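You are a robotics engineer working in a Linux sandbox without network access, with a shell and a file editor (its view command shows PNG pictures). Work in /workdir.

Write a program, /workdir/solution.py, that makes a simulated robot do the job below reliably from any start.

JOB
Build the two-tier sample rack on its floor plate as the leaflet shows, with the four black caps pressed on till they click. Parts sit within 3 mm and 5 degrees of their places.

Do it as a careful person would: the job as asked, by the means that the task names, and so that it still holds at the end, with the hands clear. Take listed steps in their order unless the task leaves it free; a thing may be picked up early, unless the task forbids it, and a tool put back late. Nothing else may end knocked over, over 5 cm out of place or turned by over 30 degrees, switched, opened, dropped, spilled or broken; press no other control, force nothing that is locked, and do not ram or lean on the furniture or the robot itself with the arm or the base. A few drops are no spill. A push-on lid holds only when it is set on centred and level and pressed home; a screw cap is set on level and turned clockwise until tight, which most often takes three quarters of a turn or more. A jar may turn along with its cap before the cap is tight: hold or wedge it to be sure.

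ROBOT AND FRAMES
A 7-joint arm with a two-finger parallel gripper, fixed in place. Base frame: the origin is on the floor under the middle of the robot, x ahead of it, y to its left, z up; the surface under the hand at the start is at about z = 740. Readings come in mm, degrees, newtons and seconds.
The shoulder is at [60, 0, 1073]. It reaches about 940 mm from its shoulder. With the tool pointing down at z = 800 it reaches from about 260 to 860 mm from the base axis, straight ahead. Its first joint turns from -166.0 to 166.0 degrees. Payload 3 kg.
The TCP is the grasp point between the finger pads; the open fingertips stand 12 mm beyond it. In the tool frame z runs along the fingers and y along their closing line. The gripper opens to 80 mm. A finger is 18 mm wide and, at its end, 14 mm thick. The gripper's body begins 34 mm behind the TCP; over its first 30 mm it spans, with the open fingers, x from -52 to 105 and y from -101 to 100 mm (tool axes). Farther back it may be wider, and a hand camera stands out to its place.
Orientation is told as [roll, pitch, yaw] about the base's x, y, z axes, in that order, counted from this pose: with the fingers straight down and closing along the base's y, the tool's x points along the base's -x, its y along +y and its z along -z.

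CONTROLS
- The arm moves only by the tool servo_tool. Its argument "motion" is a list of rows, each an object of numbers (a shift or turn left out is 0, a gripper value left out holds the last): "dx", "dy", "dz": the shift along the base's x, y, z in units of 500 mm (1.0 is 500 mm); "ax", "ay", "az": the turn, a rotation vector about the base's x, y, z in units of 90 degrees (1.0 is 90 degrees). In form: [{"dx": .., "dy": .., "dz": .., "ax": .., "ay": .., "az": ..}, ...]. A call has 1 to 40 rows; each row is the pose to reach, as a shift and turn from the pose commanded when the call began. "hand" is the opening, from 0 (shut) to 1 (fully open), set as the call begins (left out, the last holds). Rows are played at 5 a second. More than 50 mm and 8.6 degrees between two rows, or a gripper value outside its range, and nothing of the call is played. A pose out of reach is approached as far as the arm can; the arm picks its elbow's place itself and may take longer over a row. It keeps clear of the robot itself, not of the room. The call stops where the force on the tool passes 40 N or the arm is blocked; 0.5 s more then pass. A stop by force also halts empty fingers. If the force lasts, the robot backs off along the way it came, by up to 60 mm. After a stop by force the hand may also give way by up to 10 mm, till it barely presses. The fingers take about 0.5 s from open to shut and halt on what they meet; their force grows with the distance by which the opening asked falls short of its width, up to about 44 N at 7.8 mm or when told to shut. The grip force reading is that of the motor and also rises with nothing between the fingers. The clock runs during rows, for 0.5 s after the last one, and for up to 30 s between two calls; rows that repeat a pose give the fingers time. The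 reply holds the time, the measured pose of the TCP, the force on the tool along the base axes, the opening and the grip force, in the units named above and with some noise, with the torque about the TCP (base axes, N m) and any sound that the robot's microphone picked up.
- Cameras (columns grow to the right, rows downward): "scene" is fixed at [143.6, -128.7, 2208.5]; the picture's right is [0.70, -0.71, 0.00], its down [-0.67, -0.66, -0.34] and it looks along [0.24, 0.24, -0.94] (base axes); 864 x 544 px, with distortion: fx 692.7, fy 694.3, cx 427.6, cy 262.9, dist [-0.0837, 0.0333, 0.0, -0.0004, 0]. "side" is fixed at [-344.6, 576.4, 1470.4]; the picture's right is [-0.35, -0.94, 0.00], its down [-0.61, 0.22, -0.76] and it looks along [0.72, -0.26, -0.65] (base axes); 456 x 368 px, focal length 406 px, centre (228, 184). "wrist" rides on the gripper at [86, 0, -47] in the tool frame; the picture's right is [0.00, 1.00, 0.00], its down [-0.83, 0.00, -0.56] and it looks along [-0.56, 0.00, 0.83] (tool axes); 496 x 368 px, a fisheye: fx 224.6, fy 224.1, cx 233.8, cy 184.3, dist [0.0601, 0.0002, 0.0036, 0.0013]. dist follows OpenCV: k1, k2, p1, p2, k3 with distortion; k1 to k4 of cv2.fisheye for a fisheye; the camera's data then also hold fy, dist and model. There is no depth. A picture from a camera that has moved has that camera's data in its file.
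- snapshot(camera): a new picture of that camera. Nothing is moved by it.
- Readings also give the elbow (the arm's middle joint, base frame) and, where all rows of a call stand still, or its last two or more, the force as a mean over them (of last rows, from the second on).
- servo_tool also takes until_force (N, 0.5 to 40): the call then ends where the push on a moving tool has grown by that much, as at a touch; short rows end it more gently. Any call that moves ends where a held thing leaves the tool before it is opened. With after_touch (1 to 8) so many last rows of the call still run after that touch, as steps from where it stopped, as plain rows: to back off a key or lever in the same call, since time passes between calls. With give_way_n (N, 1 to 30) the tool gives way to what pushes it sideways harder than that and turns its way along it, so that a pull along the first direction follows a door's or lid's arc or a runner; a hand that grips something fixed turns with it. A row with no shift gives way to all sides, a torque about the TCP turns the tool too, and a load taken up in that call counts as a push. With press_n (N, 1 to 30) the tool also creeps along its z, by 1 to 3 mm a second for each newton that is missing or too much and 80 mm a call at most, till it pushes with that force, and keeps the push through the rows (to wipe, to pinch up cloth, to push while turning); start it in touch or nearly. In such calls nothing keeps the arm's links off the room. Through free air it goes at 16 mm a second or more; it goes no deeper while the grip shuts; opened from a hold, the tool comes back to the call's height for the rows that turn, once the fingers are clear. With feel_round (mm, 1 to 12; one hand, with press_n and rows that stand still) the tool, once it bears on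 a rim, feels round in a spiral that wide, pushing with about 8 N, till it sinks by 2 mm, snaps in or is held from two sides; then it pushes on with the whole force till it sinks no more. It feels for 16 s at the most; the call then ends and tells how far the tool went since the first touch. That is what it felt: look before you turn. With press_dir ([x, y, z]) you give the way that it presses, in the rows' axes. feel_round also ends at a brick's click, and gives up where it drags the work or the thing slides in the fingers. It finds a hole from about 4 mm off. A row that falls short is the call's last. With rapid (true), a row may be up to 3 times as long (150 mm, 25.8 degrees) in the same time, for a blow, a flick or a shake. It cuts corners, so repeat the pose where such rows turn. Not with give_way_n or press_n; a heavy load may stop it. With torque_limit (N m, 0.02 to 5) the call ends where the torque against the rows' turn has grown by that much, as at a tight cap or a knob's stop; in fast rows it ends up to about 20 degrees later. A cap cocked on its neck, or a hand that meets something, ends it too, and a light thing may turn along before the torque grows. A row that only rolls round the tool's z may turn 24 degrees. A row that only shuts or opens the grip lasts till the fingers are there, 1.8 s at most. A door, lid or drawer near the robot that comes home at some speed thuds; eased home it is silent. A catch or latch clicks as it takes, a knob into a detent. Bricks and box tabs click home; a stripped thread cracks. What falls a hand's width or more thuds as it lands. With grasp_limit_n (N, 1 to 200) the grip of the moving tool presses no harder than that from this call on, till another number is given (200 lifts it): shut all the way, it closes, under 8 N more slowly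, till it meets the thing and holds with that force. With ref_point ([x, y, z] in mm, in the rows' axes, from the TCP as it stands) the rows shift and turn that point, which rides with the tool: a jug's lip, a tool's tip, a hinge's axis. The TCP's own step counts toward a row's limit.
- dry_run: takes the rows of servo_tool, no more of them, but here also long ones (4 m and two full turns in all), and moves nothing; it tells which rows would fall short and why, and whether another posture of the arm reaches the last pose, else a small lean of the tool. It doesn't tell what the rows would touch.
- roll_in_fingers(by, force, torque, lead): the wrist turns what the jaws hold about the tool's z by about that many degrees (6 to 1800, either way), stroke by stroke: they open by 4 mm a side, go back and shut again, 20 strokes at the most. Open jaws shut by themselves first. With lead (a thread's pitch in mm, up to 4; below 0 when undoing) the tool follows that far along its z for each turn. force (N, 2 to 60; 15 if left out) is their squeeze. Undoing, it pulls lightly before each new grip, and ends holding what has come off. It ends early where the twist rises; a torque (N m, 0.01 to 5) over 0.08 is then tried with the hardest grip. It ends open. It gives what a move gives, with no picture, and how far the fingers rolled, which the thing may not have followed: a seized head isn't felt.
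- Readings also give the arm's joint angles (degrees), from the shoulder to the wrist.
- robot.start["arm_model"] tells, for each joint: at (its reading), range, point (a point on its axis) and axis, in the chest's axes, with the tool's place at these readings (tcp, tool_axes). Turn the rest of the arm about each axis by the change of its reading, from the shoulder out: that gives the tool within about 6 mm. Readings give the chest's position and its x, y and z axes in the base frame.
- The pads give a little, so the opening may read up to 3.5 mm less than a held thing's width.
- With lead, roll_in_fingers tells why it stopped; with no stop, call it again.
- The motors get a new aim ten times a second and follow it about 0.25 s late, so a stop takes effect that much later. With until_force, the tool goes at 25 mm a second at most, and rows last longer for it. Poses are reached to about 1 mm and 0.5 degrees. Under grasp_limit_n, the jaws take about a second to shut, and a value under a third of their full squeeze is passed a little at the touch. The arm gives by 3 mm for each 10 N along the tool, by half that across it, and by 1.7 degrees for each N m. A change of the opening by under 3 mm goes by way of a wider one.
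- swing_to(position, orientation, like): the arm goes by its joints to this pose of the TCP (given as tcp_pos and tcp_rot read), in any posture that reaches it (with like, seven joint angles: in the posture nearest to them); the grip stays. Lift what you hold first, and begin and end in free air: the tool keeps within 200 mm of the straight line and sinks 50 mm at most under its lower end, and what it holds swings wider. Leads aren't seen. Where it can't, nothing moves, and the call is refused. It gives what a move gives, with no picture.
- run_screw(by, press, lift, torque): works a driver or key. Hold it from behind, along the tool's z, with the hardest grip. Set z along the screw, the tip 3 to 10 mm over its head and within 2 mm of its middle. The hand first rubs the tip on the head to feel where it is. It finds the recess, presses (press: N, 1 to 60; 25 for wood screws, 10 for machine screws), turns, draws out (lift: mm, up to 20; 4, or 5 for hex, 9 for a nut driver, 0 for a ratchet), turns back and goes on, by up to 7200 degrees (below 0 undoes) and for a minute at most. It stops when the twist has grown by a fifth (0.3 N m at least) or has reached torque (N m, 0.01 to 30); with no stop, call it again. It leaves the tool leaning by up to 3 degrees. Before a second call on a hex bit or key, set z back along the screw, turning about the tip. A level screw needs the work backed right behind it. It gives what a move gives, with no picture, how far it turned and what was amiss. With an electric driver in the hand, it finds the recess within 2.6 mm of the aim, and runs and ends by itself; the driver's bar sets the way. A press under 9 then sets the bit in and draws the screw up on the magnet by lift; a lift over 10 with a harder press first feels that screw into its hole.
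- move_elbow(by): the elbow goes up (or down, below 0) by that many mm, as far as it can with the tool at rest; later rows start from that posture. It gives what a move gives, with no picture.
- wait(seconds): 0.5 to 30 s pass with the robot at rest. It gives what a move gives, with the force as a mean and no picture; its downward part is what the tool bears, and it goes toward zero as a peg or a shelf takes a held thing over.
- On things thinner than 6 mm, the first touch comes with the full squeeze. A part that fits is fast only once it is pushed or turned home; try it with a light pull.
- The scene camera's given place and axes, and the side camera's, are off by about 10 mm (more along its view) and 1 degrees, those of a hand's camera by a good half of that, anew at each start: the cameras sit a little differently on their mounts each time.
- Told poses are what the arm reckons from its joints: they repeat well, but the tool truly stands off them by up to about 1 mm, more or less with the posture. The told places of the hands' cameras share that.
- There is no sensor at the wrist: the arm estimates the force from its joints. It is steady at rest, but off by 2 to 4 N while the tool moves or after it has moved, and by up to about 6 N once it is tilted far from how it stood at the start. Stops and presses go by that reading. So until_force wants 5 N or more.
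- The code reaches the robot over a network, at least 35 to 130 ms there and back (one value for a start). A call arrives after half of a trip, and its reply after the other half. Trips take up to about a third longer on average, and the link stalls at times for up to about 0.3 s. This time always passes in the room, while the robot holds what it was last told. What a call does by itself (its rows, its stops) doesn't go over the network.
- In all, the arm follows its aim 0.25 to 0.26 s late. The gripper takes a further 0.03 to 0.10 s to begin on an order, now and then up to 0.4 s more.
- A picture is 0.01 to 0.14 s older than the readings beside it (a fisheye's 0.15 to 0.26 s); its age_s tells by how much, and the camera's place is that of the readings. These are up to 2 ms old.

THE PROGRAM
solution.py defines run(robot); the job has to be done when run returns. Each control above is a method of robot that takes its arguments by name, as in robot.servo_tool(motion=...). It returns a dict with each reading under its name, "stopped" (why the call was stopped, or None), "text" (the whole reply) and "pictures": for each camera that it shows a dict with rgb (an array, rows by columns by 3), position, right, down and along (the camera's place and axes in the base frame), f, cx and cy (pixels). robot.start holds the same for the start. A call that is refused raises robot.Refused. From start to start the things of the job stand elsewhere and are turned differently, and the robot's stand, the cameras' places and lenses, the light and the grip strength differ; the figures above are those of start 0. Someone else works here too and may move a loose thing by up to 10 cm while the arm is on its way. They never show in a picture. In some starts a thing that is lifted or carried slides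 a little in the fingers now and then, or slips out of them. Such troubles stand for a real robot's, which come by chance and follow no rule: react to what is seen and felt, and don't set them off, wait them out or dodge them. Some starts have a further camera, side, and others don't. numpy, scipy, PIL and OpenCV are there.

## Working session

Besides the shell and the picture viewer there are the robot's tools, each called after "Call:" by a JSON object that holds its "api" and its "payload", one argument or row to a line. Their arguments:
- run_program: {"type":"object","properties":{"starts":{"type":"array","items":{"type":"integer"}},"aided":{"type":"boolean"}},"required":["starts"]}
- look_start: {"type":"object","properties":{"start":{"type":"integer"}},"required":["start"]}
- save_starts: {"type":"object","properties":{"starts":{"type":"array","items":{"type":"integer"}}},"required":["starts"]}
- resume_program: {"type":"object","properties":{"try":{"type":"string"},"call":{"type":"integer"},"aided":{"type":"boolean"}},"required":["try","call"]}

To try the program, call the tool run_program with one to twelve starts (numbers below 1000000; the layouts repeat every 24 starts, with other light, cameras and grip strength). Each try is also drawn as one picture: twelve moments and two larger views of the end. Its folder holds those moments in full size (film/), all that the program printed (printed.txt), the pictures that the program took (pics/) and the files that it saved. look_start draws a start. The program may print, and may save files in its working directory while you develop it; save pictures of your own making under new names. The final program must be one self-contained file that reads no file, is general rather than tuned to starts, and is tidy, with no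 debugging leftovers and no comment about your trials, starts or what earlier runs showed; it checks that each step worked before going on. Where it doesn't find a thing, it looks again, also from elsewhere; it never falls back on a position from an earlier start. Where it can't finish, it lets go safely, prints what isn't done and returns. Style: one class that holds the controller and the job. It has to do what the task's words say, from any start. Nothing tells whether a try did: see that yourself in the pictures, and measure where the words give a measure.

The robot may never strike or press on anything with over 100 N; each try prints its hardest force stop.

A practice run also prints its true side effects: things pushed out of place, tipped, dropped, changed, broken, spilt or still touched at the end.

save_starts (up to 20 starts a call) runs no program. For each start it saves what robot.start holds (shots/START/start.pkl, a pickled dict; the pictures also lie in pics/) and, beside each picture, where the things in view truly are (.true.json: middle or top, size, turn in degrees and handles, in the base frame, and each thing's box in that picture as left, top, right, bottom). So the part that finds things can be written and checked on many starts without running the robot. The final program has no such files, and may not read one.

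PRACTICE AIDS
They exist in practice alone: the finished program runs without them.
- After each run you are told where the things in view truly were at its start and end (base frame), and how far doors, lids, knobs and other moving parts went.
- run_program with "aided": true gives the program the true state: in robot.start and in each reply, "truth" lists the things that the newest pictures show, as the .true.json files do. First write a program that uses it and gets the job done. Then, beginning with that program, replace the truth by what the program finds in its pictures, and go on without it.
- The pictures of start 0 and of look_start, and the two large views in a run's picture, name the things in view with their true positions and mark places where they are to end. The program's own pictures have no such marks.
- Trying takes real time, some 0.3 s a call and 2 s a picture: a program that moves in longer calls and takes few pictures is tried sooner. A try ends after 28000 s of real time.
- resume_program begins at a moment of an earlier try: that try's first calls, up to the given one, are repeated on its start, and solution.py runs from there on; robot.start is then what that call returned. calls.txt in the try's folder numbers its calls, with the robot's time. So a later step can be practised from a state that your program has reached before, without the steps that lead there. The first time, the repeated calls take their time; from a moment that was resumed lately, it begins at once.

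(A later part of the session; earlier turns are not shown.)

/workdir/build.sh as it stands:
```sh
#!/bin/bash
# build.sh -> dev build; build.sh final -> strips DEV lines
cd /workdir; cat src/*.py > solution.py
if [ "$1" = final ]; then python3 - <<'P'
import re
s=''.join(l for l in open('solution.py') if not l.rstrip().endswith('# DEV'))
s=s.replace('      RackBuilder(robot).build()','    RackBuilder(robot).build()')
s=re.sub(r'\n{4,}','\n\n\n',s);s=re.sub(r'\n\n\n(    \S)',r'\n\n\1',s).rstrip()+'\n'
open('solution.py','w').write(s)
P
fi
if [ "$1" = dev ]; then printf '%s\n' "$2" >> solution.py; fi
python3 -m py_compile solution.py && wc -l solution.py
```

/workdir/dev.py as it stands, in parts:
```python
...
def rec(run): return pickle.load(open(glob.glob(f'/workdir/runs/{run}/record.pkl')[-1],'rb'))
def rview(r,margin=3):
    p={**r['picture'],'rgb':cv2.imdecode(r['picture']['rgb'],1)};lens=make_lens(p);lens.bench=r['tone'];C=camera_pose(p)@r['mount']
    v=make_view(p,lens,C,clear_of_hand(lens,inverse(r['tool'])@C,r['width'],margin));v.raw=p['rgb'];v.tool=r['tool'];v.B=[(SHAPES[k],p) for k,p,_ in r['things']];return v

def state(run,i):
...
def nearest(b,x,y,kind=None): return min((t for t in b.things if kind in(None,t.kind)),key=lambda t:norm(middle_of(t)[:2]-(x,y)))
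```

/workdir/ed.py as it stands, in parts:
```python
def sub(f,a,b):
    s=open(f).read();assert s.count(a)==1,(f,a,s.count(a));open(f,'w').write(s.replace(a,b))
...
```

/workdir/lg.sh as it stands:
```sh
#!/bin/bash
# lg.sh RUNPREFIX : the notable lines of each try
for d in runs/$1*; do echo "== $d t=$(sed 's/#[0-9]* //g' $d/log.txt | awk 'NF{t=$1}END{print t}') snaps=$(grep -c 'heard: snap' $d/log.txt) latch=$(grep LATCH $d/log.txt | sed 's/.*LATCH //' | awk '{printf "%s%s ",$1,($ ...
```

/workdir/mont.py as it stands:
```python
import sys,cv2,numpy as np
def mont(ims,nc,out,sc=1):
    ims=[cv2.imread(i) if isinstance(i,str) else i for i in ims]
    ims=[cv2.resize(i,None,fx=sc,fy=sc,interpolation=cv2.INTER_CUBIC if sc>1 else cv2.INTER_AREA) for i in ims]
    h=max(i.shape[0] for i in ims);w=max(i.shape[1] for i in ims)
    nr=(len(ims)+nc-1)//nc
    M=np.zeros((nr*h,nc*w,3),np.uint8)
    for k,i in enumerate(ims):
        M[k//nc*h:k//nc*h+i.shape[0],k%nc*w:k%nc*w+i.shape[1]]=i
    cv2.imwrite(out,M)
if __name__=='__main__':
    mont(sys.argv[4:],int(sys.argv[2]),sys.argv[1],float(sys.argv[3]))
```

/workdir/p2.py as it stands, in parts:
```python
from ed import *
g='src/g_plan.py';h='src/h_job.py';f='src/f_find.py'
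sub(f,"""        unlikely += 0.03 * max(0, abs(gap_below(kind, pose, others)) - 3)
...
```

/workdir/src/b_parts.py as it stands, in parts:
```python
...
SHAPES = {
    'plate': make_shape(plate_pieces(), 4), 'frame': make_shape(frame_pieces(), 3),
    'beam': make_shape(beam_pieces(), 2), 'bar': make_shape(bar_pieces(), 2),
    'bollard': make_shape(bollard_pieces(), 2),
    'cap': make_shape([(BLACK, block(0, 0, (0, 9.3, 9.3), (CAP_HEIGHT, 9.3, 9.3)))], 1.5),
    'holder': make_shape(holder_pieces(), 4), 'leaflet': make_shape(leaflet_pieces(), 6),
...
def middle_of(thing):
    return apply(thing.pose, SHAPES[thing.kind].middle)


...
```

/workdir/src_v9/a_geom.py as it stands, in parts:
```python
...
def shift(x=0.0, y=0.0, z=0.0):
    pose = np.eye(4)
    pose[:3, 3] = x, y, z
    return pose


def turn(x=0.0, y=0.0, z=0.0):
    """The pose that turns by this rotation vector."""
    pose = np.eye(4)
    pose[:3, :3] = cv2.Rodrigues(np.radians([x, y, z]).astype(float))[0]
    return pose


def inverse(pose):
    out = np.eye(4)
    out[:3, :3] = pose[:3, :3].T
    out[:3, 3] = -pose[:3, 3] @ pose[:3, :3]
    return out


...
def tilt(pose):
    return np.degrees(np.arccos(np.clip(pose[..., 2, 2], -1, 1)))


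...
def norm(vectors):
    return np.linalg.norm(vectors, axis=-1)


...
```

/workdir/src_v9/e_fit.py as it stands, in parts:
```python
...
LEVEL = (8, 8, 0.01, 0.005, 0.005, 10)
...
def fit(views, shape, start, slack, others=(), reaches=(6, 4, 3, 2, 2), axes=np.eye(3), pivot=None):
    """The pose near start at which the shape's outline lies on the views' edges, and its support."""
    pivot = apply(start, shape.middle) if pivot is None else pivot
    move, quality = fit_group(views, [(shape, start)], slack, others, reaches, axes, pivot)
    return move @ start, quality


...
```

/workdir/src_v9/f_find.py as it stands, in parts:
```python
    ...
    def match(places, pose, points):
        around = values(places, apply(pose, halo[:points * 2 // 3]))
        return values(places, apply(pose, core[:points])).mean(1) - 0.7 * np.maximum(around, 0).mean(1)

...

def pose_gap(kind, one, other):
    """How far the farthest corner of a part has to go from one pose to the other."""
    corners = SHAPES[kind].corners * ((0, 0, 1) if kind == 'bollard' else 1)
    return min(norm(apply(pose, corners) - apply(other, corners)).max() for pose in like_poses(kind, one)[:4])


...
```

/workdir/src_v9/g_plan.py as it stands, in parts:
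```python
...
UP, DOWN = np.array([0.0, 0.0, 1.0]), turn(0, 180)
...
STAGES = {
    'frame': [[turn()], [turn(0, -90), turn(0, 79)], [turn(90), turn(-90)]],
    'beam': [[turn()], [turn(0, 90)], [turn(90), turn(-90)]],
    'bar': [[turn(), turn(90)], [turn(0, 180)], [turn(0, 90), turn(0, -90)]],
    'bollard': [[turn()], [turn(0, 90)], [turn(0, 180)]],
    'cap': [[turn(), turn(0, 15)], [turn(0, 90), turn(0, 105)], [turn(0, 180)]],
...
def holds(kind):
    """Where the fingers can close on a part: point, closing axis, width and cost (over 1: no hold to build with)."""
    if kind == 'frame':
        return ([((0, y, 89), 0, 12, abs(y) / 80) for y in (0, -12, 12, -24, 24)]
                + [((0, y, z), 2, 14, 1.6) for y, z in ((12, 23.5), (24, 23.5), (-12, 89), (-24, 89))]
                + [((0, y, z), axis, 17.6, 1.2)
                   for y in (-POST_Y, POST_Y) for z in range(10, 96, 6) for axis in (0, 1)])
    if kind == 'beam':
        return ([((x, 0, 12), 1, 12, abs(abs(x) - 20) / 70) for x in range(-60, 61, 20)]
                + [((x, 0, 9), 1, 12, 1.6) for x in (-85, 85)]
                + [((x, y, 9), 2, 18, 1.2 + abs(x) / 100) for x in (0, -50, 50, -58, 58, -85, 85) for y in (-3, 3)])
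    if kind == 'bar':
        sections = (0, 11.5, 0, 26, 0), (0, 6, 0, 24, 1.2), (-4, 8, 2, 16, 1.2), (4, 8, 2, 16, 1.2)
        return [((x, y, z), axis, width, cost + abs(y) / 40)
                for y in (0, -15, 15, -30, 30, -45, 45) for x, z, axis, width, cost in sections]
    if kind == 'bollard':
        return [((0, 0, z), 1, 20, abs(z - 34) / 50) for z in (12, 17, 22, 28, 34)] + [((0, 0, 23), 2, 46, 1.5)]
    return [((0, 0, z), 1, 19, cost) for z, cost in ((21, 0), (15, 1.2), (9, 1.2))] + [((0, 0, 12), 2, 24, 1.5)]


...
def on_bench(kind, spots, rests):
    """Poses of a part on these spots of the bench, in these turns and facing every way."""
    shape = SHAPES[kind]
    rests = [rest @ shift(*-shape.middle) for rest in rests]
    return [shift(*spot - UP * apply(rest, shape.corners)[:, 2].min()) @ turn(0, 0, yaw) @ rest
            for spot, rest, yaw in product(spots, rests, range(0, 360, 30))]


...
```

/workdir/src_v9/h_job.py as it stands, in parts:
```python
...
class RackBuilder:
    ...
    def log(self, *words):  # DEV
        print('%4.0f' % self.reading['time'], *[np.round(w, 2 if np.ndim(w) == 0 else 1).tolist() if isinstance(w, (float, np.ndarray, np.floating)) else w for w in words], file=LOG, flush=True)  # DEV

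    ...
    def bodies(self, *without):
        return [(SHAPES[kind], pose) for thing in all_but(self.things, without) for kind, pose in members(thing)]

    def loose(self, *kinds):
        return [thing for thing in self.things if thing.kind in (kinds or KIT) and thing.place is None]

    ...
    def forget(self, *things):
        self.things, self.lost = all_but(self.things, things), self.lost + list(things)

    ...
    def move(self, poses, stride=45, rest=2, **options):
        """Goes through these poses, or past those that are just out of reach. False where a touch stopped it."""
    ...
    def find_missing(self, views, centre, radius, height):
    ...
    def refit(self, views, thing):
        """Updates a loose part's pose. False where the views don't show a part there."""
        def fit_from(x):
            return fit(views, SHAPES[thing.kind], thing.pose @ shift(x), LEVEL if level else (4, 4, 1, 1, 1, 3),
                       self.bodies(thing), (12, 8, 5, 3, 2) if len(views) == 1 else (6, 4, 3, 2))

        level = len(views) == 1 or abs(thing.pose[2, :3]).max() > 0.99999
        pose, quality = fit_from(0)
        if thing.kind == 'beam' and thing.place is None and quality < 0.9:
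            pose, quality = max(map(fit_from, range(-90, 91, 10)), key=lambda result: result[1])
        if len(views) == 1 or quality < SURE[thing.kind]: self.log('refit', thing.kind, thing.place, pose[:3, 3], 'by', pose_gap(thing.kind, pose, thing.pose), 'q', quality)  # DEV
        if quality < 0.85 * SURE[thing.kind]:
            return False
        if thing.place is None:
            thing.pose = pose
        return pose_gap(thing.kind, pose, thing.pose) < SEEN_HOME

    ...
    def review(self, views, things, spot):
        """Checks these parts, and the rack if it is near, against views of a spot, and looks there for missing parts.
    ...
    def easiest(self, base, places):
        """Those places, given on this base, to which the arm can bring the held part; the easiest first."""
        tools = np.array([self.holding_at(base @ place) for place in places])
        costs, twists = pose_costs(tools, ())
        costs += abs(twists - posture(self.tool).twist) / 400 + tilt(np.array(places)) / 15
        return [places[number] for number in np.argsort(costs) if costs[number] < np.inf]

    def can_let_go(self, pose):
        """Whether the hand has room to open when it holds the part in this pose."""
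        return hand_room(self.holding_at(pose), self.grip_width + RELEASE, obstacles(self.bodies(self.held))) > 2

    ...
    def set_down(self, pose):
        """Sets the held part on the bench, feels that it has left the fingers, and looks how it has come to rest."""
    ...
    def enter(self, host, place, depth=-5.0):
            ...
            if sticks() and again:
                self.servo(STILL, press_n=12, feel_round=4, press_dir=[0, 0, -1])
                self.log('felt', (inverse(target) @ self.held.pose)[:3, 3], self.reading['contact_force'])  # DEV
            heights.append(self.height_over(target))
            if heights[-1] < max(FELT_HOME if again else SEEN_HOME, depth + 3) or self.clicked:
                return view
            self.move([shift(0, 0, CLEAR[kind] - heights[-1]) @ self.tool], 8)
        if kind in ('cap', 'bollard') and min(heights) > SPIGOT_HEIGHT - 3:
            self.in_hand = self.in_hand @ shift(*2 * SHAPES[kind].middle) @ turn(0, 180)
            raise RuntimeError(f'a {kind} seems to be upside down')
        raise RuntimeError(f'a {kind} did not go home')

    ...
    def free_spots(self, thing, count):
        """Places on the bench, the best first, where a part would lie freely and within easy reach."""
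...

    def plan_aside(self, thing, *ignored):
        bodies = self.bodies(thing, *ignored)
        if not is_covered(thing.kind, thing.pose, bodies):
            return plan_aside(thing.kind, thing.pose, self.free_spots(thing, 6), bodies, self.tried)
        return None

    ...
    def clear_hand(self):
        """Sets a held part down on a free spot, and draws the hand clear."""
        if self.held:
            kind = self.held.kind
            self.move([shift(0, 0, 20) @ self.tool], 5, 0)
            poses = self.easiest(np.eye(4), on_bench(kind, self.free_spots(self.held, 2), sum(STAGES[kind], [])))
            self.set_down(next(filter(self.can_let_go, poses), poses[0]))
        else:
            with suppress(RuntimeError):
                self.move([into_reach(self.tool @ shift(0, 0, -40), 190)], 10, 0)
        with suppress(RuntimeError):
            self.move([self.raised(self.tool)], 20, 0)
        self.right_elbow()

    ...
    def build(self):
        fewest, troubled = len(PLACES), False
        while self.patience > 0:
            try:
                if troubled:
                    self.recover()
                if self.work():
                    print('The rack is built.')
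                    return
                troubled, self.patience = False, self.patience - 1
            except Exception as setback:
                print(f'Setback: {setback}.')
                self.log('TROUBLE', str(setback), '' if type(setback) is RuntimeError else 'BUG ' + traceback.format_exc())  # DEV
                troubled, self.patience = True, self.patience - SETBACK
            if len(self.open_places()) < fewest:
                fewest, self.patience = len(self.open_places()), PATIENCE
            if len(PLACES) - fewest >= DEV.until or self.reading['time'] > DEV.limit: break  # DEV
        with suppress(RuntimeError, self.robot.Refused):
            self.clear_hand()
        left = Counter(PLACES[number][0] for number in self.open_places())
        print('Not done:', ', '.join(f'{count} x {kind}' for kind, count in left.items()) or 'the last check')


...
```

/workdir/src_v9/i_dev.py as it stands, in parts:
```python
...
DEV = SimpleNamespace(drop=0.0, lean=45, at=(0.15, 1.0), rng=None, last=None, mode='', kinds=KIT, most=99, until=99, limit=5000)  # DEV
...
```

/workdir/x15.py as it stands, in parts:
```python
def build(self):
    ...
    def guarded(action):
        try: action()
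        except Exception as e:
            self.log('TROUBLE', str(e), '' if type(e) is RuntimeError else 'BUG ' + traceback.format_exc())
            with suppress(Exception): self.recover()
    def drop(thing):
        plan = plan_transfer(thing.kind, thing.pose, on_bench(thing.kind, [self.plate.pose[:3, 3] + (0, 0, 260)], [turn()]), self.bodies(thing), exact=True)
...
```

```bash
cd /workdir && python3 - <<'E'
from ed import *
g='src/g_plan.py';h='src/h_job.py';f='src/f_find.py'
sub(g,"(0, 6, 0, 24, 1.2)","(0, 6, 0, 26, 1.2)")
sub(f,'''def pose_gap(kind''','''def upside_down(kind, pose):
    return pose @ shift(*2 * SHAPES[kind].middle) @ turn(0, 180)


def pose_gap(kind''')
sub(h,"self.in_hand = self.in_hand @ shift(*2 * SHAPES[kind].middle) @ turn(0, 180)","self.in_hand = upside_down(kind, self.in_hand)")
sub(h,'''        def fit_from(x):
            return fit(views, SHAPES[thing.kind], thing.pose @ shift(x), LEVEL if level else (4, 4, 1, 1, 1, 3),
                       self.bodies(thing), (12, 8, 5, 3, 2) if len(views) == 1 else (6, 4, 3, 2))
''','''        def fit_from(start):
            return fit(views, SHAPES[thing.kind], start, LEVEL if level else (4, 4, 1, 1, 1, 3), self.bodies(thing),
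                       (12, 8, 5, 3, 2) if len(views) == 1 else (6, 4, 3, 2))
''')
sub(h,"fit_from(0)","fit_from(thing.pose)")
sub(h,'''            pose, quality = max(map(fit_from, range(-90, 91, 10)), key=lambda result: result[1])
''','''            starts = [thing.pose @ shift(x) for x in range(-90, 91, 10)]
            pose, quality = max(map(fit_from, starts), key=lambda result: result[1])
        if thing.kind == 'bar' and thing.place is None and quality < 0.9:
            if fit_from(upside_down('bar', pose))[1] > quality + 0.05:
                self.log('FLIPPED', quality, tilt(pose))  # DEV
                return False
''')
sub(h,"False where the views don't show a part there.","False where the views don't show it lying about like that.")
sub(h,'''            kind = self.held.kind
            self.move([shift(0, 0, 20) @ self.tool], 5, 0)
            poses = self.easiest(np.eye(4), on_bench(kind, self.free_spots(self.held, 2), sum(STAGES[kind], [])))
            self.set_down(next(filter(self.can_let_go, poses), poses[0]))
''','''            self.move([shift(0, 0, 20) @ self.tool], 5, 0)
            self.set_down(self.resting_place())
''')
sub(h,'''    def plan_aside(self, thing, *ignored):
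''','''    def resting_place(self):
        """A pose on the bench for the held part: one in which it can rest, or else turned as it is held."""
        kind, spots, above = self.held.kind, self.free_spots(self.held, 6), shift(0, 0, 10)
        rests, as_held = sum(STAGES[kind], []), shift(*-self.held.pose[:3, 3]) @ self.held.pose
        poses = [pose for some, turns in ((spots[:2], rests), (spots[2:], rests), (spots, [as_held]))
                 for pose in self.easiest(above, on_bench(kind, some, turns))]
        return next((pose for pose in poses if self.can_let_go(above @ pose)), poses[0])

    def plan_aside(self, thing, *ignored):
''')
sub(h,'''        with suppress(RuntimeError, self.robot.Refused):
            self.clear_hand()''','''        with suppress(Exception):
            self.clear_hand()''')
E
head -30 ev.py ev3.py ev4.py ev5.py | cut -c1-220
```

```text
==> ev.py <==
# ev.py RUN... : placement errors (plate frame) from the truth in the last pictures of aided runs
from dev import *
for run in sys.argv[1:]:
    R=rec(run.split('/')[-1]);P=[p for k,p,_ in R[-1]['things'] if k=='plate'][0]
    T=[t for r in R[-5:] for t in (r['truth'] or []) if t['name'] in KIND]
    if not T: continue
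    pl=[t for t in T if KIND[t['name']]=='plate']
    if pl: P=shift(*np.array(pl[-1]['centre'][:2])-P[:2,3])@P
    out={}
    for k,pls in [(k,[p]) for k,p in PLACES]:
        for p in pls:
            m=apply(p,SHAPES[k].middle);c=[apply(inverse(P),t['centre'])-m for t in T if KIND[t['name']]==k];c=[e for e in c if norm(e)<15]
            if k!='cap': out.setdefault(k,[]).append('%.1f,%.1f'%tuple(c[-1][:2]) if c else '-')
    print(run,*[k+' '+' '.join(v)+' |' for k,v in out.items()])

==> ev3.py <==
from dev import *
import warnings;warnings.simplefilter('ignore')
D=pickle.load(open('ev2.pkl','rb'));A=[]
for run,(o,sign,_,_) in D.items():
    if sys.argv[1:] and not run.startswith(tuple(sys.argv[1:])): continue
    R=rec(run);P0=[p for k,p,_ in R[17]['things'] if k=='plate'][0];row=np.full((20,9),np.nan)
    for a,b in zip(R,R[1:]):
        if any(a['held']) and not any(b['held']) and len(a['things'])==len(b['things']):
            k,pose,_=b['things'][a['held'].index(True)];P=[p for kk,p,_ in b['things'] if kk=='plate'][0]
            for n,(kk,p) in enumerate(PLACES):
                if kk==k and pose_gap(k,pose,P@p)<9:
                    m=SHAPES[k].middle;loc=lambda T:apply(inverse(P0)@T,m)[:2]-apply(p,m)[:2]
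                    fin=np.nanmean([o[n,:2],o[n,2:4]],0)
                    tx=(inverse(P0)@b['tool'])[:2,0]*sign
                    row[n]=np.r_[loc(P@p)*sign,(loc(pose)-loc(P@p))*sign,(fin-loc(pose))*sign,tx,0]
    A.append(row)
A=np.array(A)
for n,(k,p) in enumerate(PLACES):
    m,s=np.nanmean(A[:,n],0),np.nanstd(A[:,n],0);print(n,k.ljust(7),'plate',m[:2],s[:2],'ctrl',m[2:4],s[2:4],'rest',m[4:6],s[4:6],'toolx',m[6:8])
pickle.dump(A,open('ev3.pkl','wb'))

==> ev4.py <==
from dev import *
import os
D=pickle.load(open('ev2.pkl','rb'));rows=[]
for d in sorted(glob.glob('runs/'+sys.argv[1])):
    run=d[5:]
    if run not in D: continue
    R=rec(run);last={}
    for i,r in enumerate(R[:-1]):
        if not any(r['held']) or any(R[i+1]['held']): continue
        n=r['held'].index(True);k,p,_=r['things'][n];P=[q for kk,q,_ in r['things'] if kk=='plate'][0]
        if k!='bar': continue
        loc=(inverse(P)@p)[:3,3];num=min(range(20),key=lambda m:norm(PLACES[m][1][:3,3]+(0,0,50)-loc))
        if norm(PLACES[num][1][:3,3]+(0,0,50)-loc)<8: last[num]=(i,n)
    for num,(i,n) in last.items():
        r=R[i];v=rview(r,2);T=r['tool'];p=r['things'][n][1];ih=inverse(T)@p;B=v.B[:n]+v.B[n+1:];P=[q for kk,q,_ in r['things'] if kk=='plate'][0]
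        o=[]
        for sl in ((3,.3,3,.05,.05,.3),(3,.3,.05,.05,.05,.3)):
            pp,q=fit([v],SHAPES['bar'],p,sl,B,(12,12,8,5,3,2),T[:3,:3],T[:3,3]);o+=list((inverse(T)@pp@inverse(ih))[:3,3])+[q]
        ax=(inverse(P)@T)[:2,:2];ax=unit(ax.T)
        own,true=ax@D[run][0][num,:2],ax@D[run][0][num,2:4]
        r2=R[i+1];w=rview(r2,5);B2=[b for j,b in enumerate(w.B) if j!=n];ip=[j for j,t in enumerate(r2['things']) if t[0]=='plate'][0]
        Pm,qp=fit([w],SHAPES['plate'],P,LEVEL,[b for j,b in enumerate(w.B) if j!=ip],(6,4,2))
        f,q=fit([w],SHAPES['bar'],Pm@PLACES[num][1],(3,3,.01,.005,.005,1),B2,(6,5,3,2));seen=ax@((inverse(Pm)@f)[:2,3]-PLACES[num][1][:2,3])
        j=i-1
        while any(R[j]['held']): j-=1
        Tp=R[j]['tool']
        rows.append((run,num,np.r_[own,true,seen,qp,o,T[2,0],Tp[2,0],ax[0]@(0,D[run][1]),r['mount'][:3,3]]))
pickle.dump(rows,open(sys.argv[2],'wb'))

==> ev5.py <==
from dev import *
D=pickle.load(open('ev2.pkl','rb'));rows=[]
for d in sorted(glob.glob('runs/'+sys.argv[1]+'*')):
    run=d[5:]
    if run not in D: continue
    R=rec(run);st={};last={}
    for l in open(d+'/log.txt'):
        for m in re.findall(r'#(\d+)',l): idx=int(m)
        vec=lambda s:np.array(eval(s))
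        for key,pat in dict(off=r'width .* off (\[.*?\])',centre=r' centre (\[.*?\])',centred=r' centred (\[.*?\])',seat=r' seat (\[.*?\])',rack=r'rack by (\[.*?\])',hand=r'in hand by (\[.*?\])').items():
            m=re.search(pat,l)
            if m: st[key]=vec(m[1])
        if 'PLACED bar' in l:
            r=R[idx-1];n=r['held'].index(True);p=r['things'][n][1];P=[q for kk,q,_ in r['things'] if kk=='plate'][0]
            loc=(inverse(P)@p)[:3,3];num=min(range(20),key=lambda m:norm(PLACES[m][1][:3,3]+(0,0,50)-loc));T=r['tool']
            ax=unit((inverse(P)@T)[:2,:2].T);bx=unit(T[:2,:2].T)
            last[num]=np.r_[ax@D[run][0][num,:2],ax@D[run][0][num,2:4],bx@st['centre'],bx@st['centred'][:2],st['off'][:2],ax@st['seat'][:2]*0+st['seat'][:2],st['seat'][2],st['hand'][2],num>10,num in(6,13)]
    rows+=last.values()
A=np.array(rows);N='ownx owny truex truey cx cy rx ry offx offy sx sy sz hz upper mid'.split()
for i,n in enumerate(N):
    ok=~np.isnan(A[:,i]);t=ok&~np.isnan(A[:,2])
    print(n.ljust(6),'mean %.2f sd %.2f'%(A[ok,i].mean(),A[ok,i].std()),'corr ownx %.2f truex %.2f | owny %.2f truey %.2f'%(np.corrcoef(A[ok,i],A[ok,0])[0,1],np.corrcoef(A[t,i],A[t,2])[0,1],np.corrcoef(A[ok,i],A[ok,1])[0
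```

```bash
cd /workdir && cat > t47.py <<'E'
# bars: multi-view margins of the believed pose over the flipped one, and find on the survey
from dev import *
out=[]
for d in sorted(glob.glob('runs/'+sys.argv[1]+'*')):
    run=d[5:]
    try: R=rec(run)
    except Exception: continue
    ends=[int(m[1]) for l in open(d+'/log.txt') for m in [re.match(r'(?:#\d+ ){4}#(\d+) +\d+ ',l)] if m and not re.match(r'(#\d+ ){6}',l)]
    for e in ends[:14]:
        if e+1>=len(R): continue
        V=[rview(r,5) for r in R[e-4:e+1]];T=R[e+1]['things'];B=[(SHAPES[k],p) for k,p,_ in T]
        spot=V[1].pose[:3,3]+V[1].pose[:3,2]*(V[1].pose[2,3]-750)/-V[1].pose[2,2]
        for n,(k,p,pl) in enumerate(T):
            if k=='bar' and pl is None and norm((p[:3,3]-spot)[:2])<200:
                lv=abs(p[2,:3]).max()>.99999
                F=lambda p:fit(V,SHAPES[k],p,LEVEL if lv else (4,4,1,1,1,3),B[:n]+B[n+1:],(6,4,3,2))
                p,q=F(p);q2=F(upside_down(k,p))[1];out.append((round(q-q2,2),round(q,2),round(tilt(p)),run,e,p[:3,3].round()))
out.sort(key=lambda x:x[0]);print(len(out))
for x in out[:10]: print(*x)
print('down');
for x in out: 
    if x[2]>150: print(*x)
E
(timeout 570 python3 t47.py '03[04]' > o1.txt 2>&1 &) ; timeout 570 python3 t47.py '0[34][08]_start10' > o2.txt 2>&1; sleep 10; cat o1.txt o2.txt
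```

```text
86
0.26 0.87 0 030_start3 167 [ 493. -520.  740.]
0.3 0.89 180 030_start2 152 [536. 175. 756.]
0.33 0.96 0 030_start3 136 [ 609. -497.  740.]
0.35 0.97 0 030_start1 97 [547. 239. 740.]
0.35 0.86 180 030_start6 68 [623.  12. 756.]
0.37 0.93 0 030_start0 153 [627. 129. 740.]
0.37 0.97 0 030_start1 118 [547. 239. 740.]
0.38 0.9 0 030_start1 97 [701. 134. 740.]
0.38 0.89 0 030_start1 118 [701. 134. 740.]
0.38 0.97 0 030_start1 139 [547. 239. 740.]
down
0.3 0.89 180 030_start2 152 [536. 175. 756.]
0.35 0.86 180 030_start6 68 [623.  12. 756.]
62
-0.0 0.92 93 040_start1020 134 [468. -92. 762.]
0.25 0.76 162 038_start1011 90 [ 596. -173.  856.]
0.26 0.72 17 038_start1016 104 [ 555. -239.  823.]
0.31 0.72 19 038_start1016 92 [ 554. -242.  822.]
0.31 0.84 180 040_start1021 92 [661.  74. 756.]
0.33 0.99 0 040_start1018 244 [ 455. -651.  740.]
0.35 0.8 0 040_start1017 52 [736. 121. 740.]
0.37 0.96 0 040_start1019 167 [511. 203. 740.]
0.38 0.93 0 040_start1017 106 [620. 177. 740.]
0.38 0.98 0 040_start1018 54 [ 587. -361.  740.]
down
0.25 0.76 162 038_start1011 90 [ 596. -173.  856.]
0.31 0.84 180 040_start1021 92 [661.  74. 756.]
```

```bash
cd /workdir && cat > t48.py <<'E'
from dev import *
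run='040_start1018';R=rec(run)
for a,e,rad,h in ((188,192,300,280),(193,202,720,148),(203,207,300,280)):
    b=state(run,a);V=[rview(r,5) for r in R[a:e+1]]
    spot=V[1].pose[:3,3]+V[1].pose[:3,2]*(V[1].pose[2,3]-750)/-V[1].pose[2,2] if rad==300 else b.plate.pose[:3,3]
    print(a,spot);b.find_missing(V,spot,rad,h)
b=state(run,267);V=[rview(r,5) for r in R[267:272]];t=nearest(b,400,-498,'bar');b.review(V,[t],middle_of(t))
b=state(run,276);r=R[276];b.held=b.things[r['held'].index(True)];T=r['tool'];b.in_hand=inverse(T)@b.held.pose;b.grip_width=25.5
b.reading={'time':0,'tcp_pos':T[:3,3],'tcp_rot':Rotation.from_matrix((T@DOWN)[:3,:3]).as_euler('xyz',degrees=True)}
t0=time.time();print(b.resting_place(),time.time()-t0)
E
cat > t49.py <<'E'
from dev import *
for d in sorted(glob.glob('runs/03[678]*')+glob.glob('runs/040*')+glob.glob('runs/034*'))[int(sys.argv[1])::2]:
    run=d[5:];R=rec(run);i=next(i for i,r in enumerate(R) if r.get('clutter') is not None)
    b=state(run,i);old=b.loose('bar');P=[t.pose for t in old];b.forget(*old);b.log=lambda *a:None
    V=[rview({**r,'mount':R[i]['mount'],'tone':R[i]['tone']},14) for r in R[:16]];del R
    b.lost=[t for t in b.lost if t.kind=='bar'];b.find_missing(V,b.plate.pose[:3,3],720,148)
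    print(run,len(P),[round(float(min(pose_gap('bar',t.pose,p) for p in P)),1) for t in b.loose('bar')],flush=True)
E
python3 t48.py; (timeout 500 python3 t49.py 0 > o1.txt 2>&1 &) ; timeout 500 python3 t49.py 1 > o2.txt 2>&1; sleep 10; paste o1.txt o2.txt
```

```text
188 [667.42 297.91 750.  ]
1625 found bar [590.8, 362.7, 756.0] 180.0 rack 450.69
1625 missing {}
193 [ 493.04 -194.72  740.02]
1661 missing {'bar': 1}
203 [ 346.81 -592.54  750.  ]
1720 missing {'bar': 1}
2335 FLIPPED 0.56 0.0
2335 found bar [402.6, -498.5, 756.0] 180.0 rack 201.36
2335 missing {}
[[  -0.5     0.87    0.    397.31]
 [  -0.87   -0.5     0.   -498.33]
 [   0.      0.      1.    740.  ]
 [   0.      0.      0.      1.  ]] 0.08761215209960938
034_start58 6 [0.0, 0.0, 0.0, 0.1, 0.0, 0.1]	034_start59 6 [0.0, 0.0, 0.0, 0.0, 0.0, 0.1]
034_start60 6 [0.0, 0.0, 0.0, 0.0, 0.1, 0.0]	034_start61 6 [0.0, 0.0, 0.1, 0.1, 0.0, 0.1]
034_start62 6 [0.0, 0.0, 0.0, 0.0, 0.0, 0.0]	034_start63 6 [0.0, 0.0, 0.0, 0.0, 0.0, 0.0]
036_start1000 6 [0.0, 0.0, 0.0, 0.0, 0.0, 0.0]	036_start1001 6 [0.0, 0.0, 0.0, 0.2, 0.0, 0.1]
036_start1002 6 [0.0, 0.1, 0.1, 0.0, 0.0, 0.1]	036_start1003 6 [0.0, 0.0, 0.0, 0.0, 0.0, 0.1]
036_start1004 6 [0.0, 0.0, 0.0, 0.0, 0.1, 0.0]	036_start67 6 [0.0, 0.0, 0.0, 0.0, 0.0, 0.0]
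037_start1005 6 [0.0, 0.0, 0.0, 0.0, 0.1, 0.0]	037_start1006 6 [0.0, 0.0, 0.0, 0.0, 0.0, 0.1]
037_start1007 6 [0.0, 0.0, 0.1, 0.0, 0.0, 0.0]	037_start1008 6 [0.0, 0.0, 0.0, 0.1, 0.0, 0.0]
037_start1009 6 [0.0, 0.0, 0.0, 0.0, 0.0, 0.1]	037_start1010 6 [0.0, 0.0, 0.0, 0.0, 0.0, 0.1]
038_start1011 6 [0.0, 0.0, 0.0, 0.1, 0.0, 0.0]	038_start1012 6 [0.1, 0.0, 0.0, 0.1, 0.1, 0.0]
038_start1013 6 [0.0, 0.0, 0.0, 0.0, 0.0, 0.1]	038_start1014 6 [0.0, 0.0, 0.1, 0.0, 0.0, 0.1]
038_start1015 6 [0.0, 0.0, 0.0, 0.0, 0.1, 0.0]	038_start1016 6 [0.0, 0.0, 0.0, 0.0, 0.0, 0.0]
040_start1017 6 [0.0, 0.0, 0.0, 0.0, 0.1, 0.0]	040_start1018 6 [0.0, 0.1, 0.1, 0.0, 0.1, 0.1]
040_start1019 6 [0.0, 0.0, 0.0, 0.0, 0.0, 0.0]	040_start1020 6 [0.0, 0.0, 0.0, 0.0, 0.1, 0.0]
040_start1021 6 [0.1, 0.0, 0.1, 0.0, 0.0, 0.0]	040_start1022 6 [0.0, 0.0, 0.0, 0.1, 0.0, 0.1]
```

```bash
cd /workdir && grep -h "out of reach\|missed" -B4 runs/040*/log.txt | sed -E 's/(#[0-9]+ )+(#[0-9]+ )/\2/; s/([0-9]{2})\.[0-9]+/\1/g' | cut -c1-230; grep -h " edge " runs/040*/log.txt | awk '$3<100{n++; if($4=="False")f++} END{print n,f}'; N=30 W=100 ./lg.sh 040_start102[02] | grep -v "slipped\|FAR"
```

```text
1919 PLACED frame [-0.5, -0.3, 0.0] [-0.0, 0.0, 0.2] q 0.72
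1919 PICK beam tilt 0.0 [222, 10, 757, -14, 4.3, 73] grasp [-21, 0.0, 17] open 30 cost 1.6
1931 swung 5.64 to 27 [-13, -9.1, 33, 171, -20, 23, -44] in 2.0
#226 1933 refit beam None [276, 21, 740] by 1.09 q 0.87
1934   >> out of reach, approached as far as the arm can: row 3 (row 3: the arm would meet the robot's body; short by 7.0 mm and 0.0 degrees) [300, 66, 827] 30
1935   >> out of reach, approached as far as the arm can: row 1 (row 1: the arm would meet the robot's body; short by 5.0 mm and 0.0 degrees) [300, 66, 827] 30
1936   >> out of reach, approached as far as the arm can: row 1 (row 1: the arm would meet the robot's body; short by 5.0 mm and 0.0 degrees) [300, 66, 827] 30
1937   >> out of reach, approached as far as the arm can: row 1 (row 1: the arm would meet the robot's body; short by 5.0 mm and 0.0 degrees) [300, 66, 827] 30
1938   >> out of reach, approached as far as the arm can: row 1 (row 1: the arm would meet the robot's body; short by 5.0 mm and 0.0 degrees) [300, 66, 827] 30
1938   >> out of reach, approached as far as the arm can: row 1 (row 1: the arm would meet the robot's body; short by 5.0 mm and 0.0 degrees) [300, 66, 827] 30
1939   >> out of reach, approached as far as the arm can: row 1 (row 1: the arm would meet the robot's body; short by 5.0 mm and 0.0 degrees) [300, 66, 827] 30
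1939 TROUBLE a pose was out of reach 
--
1718 PICK cap tilt 0.0 [806, 63, 763, -6.9, -13, -27] grasp [-0.8, 0.0, 23] open 37 cost 1.43
1724 swung 35 to -1.73 [65, 50, 0.3, 77, -11, 39, 37] in 1.3
#183 1724 refit cap None [419, 722, 740] by 0.55 q 0.92
1730 width 0.0 off [0.3, 0.7, -0.5] [0.3, -0.3, 0.1]
1732 TROUBLE the fingers missed a cap 
--
 539 PICK bar tilt 0.0 [833, -42, 759, -25, -16, 122] grasp [-0.0, -34, 19] open 44 cost 3.58
 547 swung 30 to -1.09 [-36, 62, 0.3, 60, -36, 49, -93] in 1.3
#56  547 refit bar None [666, -599, 740] by 0.55 q 0.98
 553 width 0.0 off [-0.1, 0.1, -0.5] [-0.3, 2.6, 3.1]
 554 TROUBLE the fingers missed a bar 
38 3
== runs/040_start1020 t=1969 snaps=4 latch=0.1 1.4 0.2  The rack is built.
 136 INJECTED DROP bollard [268, 6.7, 190]
#24  158 found bollard [512, 102, 765] 90 rack 196
 158 aside frame None [416, -593, 740] 0.0
 218 aside bollard None [563, 347, 750] 90
 280 aside bollard None [586, 347, 740] 0.0
 345 aside frame None [589, 310, 740] 0.0
 506 aside bar None [378, 123, 740] 0.0
 539 aside bar None [410, 331, 740] 0.0
 554 TROUBLE the fingers missed a bar 
#61  576 found bar [671, -671, 740] 0.0 rack 354
 576 DRAG bar [881, -46, 770, -20, -38, 150] [803, -44, 770, -20, -37, 148]
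 670 INJECTED DROP frame [206, -45, 220]
 694 found frame [550, -110, 762] 90 rack 22
 694 aside frame None [556, 367, 749] 79
 781 found beam [400, -114, 740] 0.0 rack 112
 781 aside frame None [615, 320, 740] 0.0
 870 INJECTED DROP beam [-127, 117, 161]
 891 found beam [452, -316, 746] 90 rack 44
 891 aside beam None [554, 326, 839] 90
 962 aside beam None [554, 315, 740] 0.0
1122 INJECTED DROP bar [331, 199, 58]
#125 1147 found bar [289, 192, 740] 0.0 rack 369
1207 INJECTED DROP bar [212, 36, 161]
1231 found bar [468, -91, 762] 93 rack 48
1231 aside bar None [530, -501, 753] 90
== runs/040_start1022 t=2117 snaps=4 latch=-0.1 1.2 -0.1  The rack is built.
  58 DRAG bar [746, 38, 768, 0.0, -0.0, 0.0] [738, 29, 768, 0.0, -0.0, 9.3]
 188 aside frame None [113, 582, 740] 0.0
 445 INJECTED DROP beam [203, -110, 146]
#51  473 found beam [601, 161, 751] 90 rack 130
 473 aside beam None [608, 143, 839] 90
 531 aside beam None [54, 633, 740] 0.0
 608 aside bar None [231, 456, 740] 0.0
 652 INJECTED DROP beam [-102, -143, 158]
 678 found beam [396, 343, 740] 0.0 rack 84
 678 aside beam None [119, 584, 740] 0.0
 773 INJECTED DROP bar [-223, -141, 164]
 801 found bar [281, 462, 740] 0.0 rack 134
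 801 found cap [281, 522, 740] 0.0 rack 153
 860 INJECTED DROP bar [137, 12, 160]
 886 found bar [666, 318, 740] 0.0 rack 45
 886 aside bar None [710, 168, 740] 0.0
 947 found bar [657, 309, 740] 0.0 rack 45
 947 DRAG bar [661, 27, 772, 19, 20, 120] [730, 28, 772, 20, -0.3, 119]
1088 INJECTED DROP frame [-323, 6.2, 217]
1114 found frame [254, 707, 765] 99 rack 358
1114 found frame [202, 619, 774] 87 rack 333
1114 found beam [82, 571, 740] 0.0 rack 355
1114 missing {'cap': 1}
1164 missing {'cap': 1}
#136 1210 missing {'cap': 1}
```

```bash
cd /workdir && rm -rf src_v9 && cp -r src src_v9 && ./build.sh dev "DEV.drop=0.6; DEV.at=(0.1,0.9); DEV.most=6; DEV.limit=2600; DEV.lean=50; DEV.kinds=('bar','cap')"
```

```text
2170 solution.py
```

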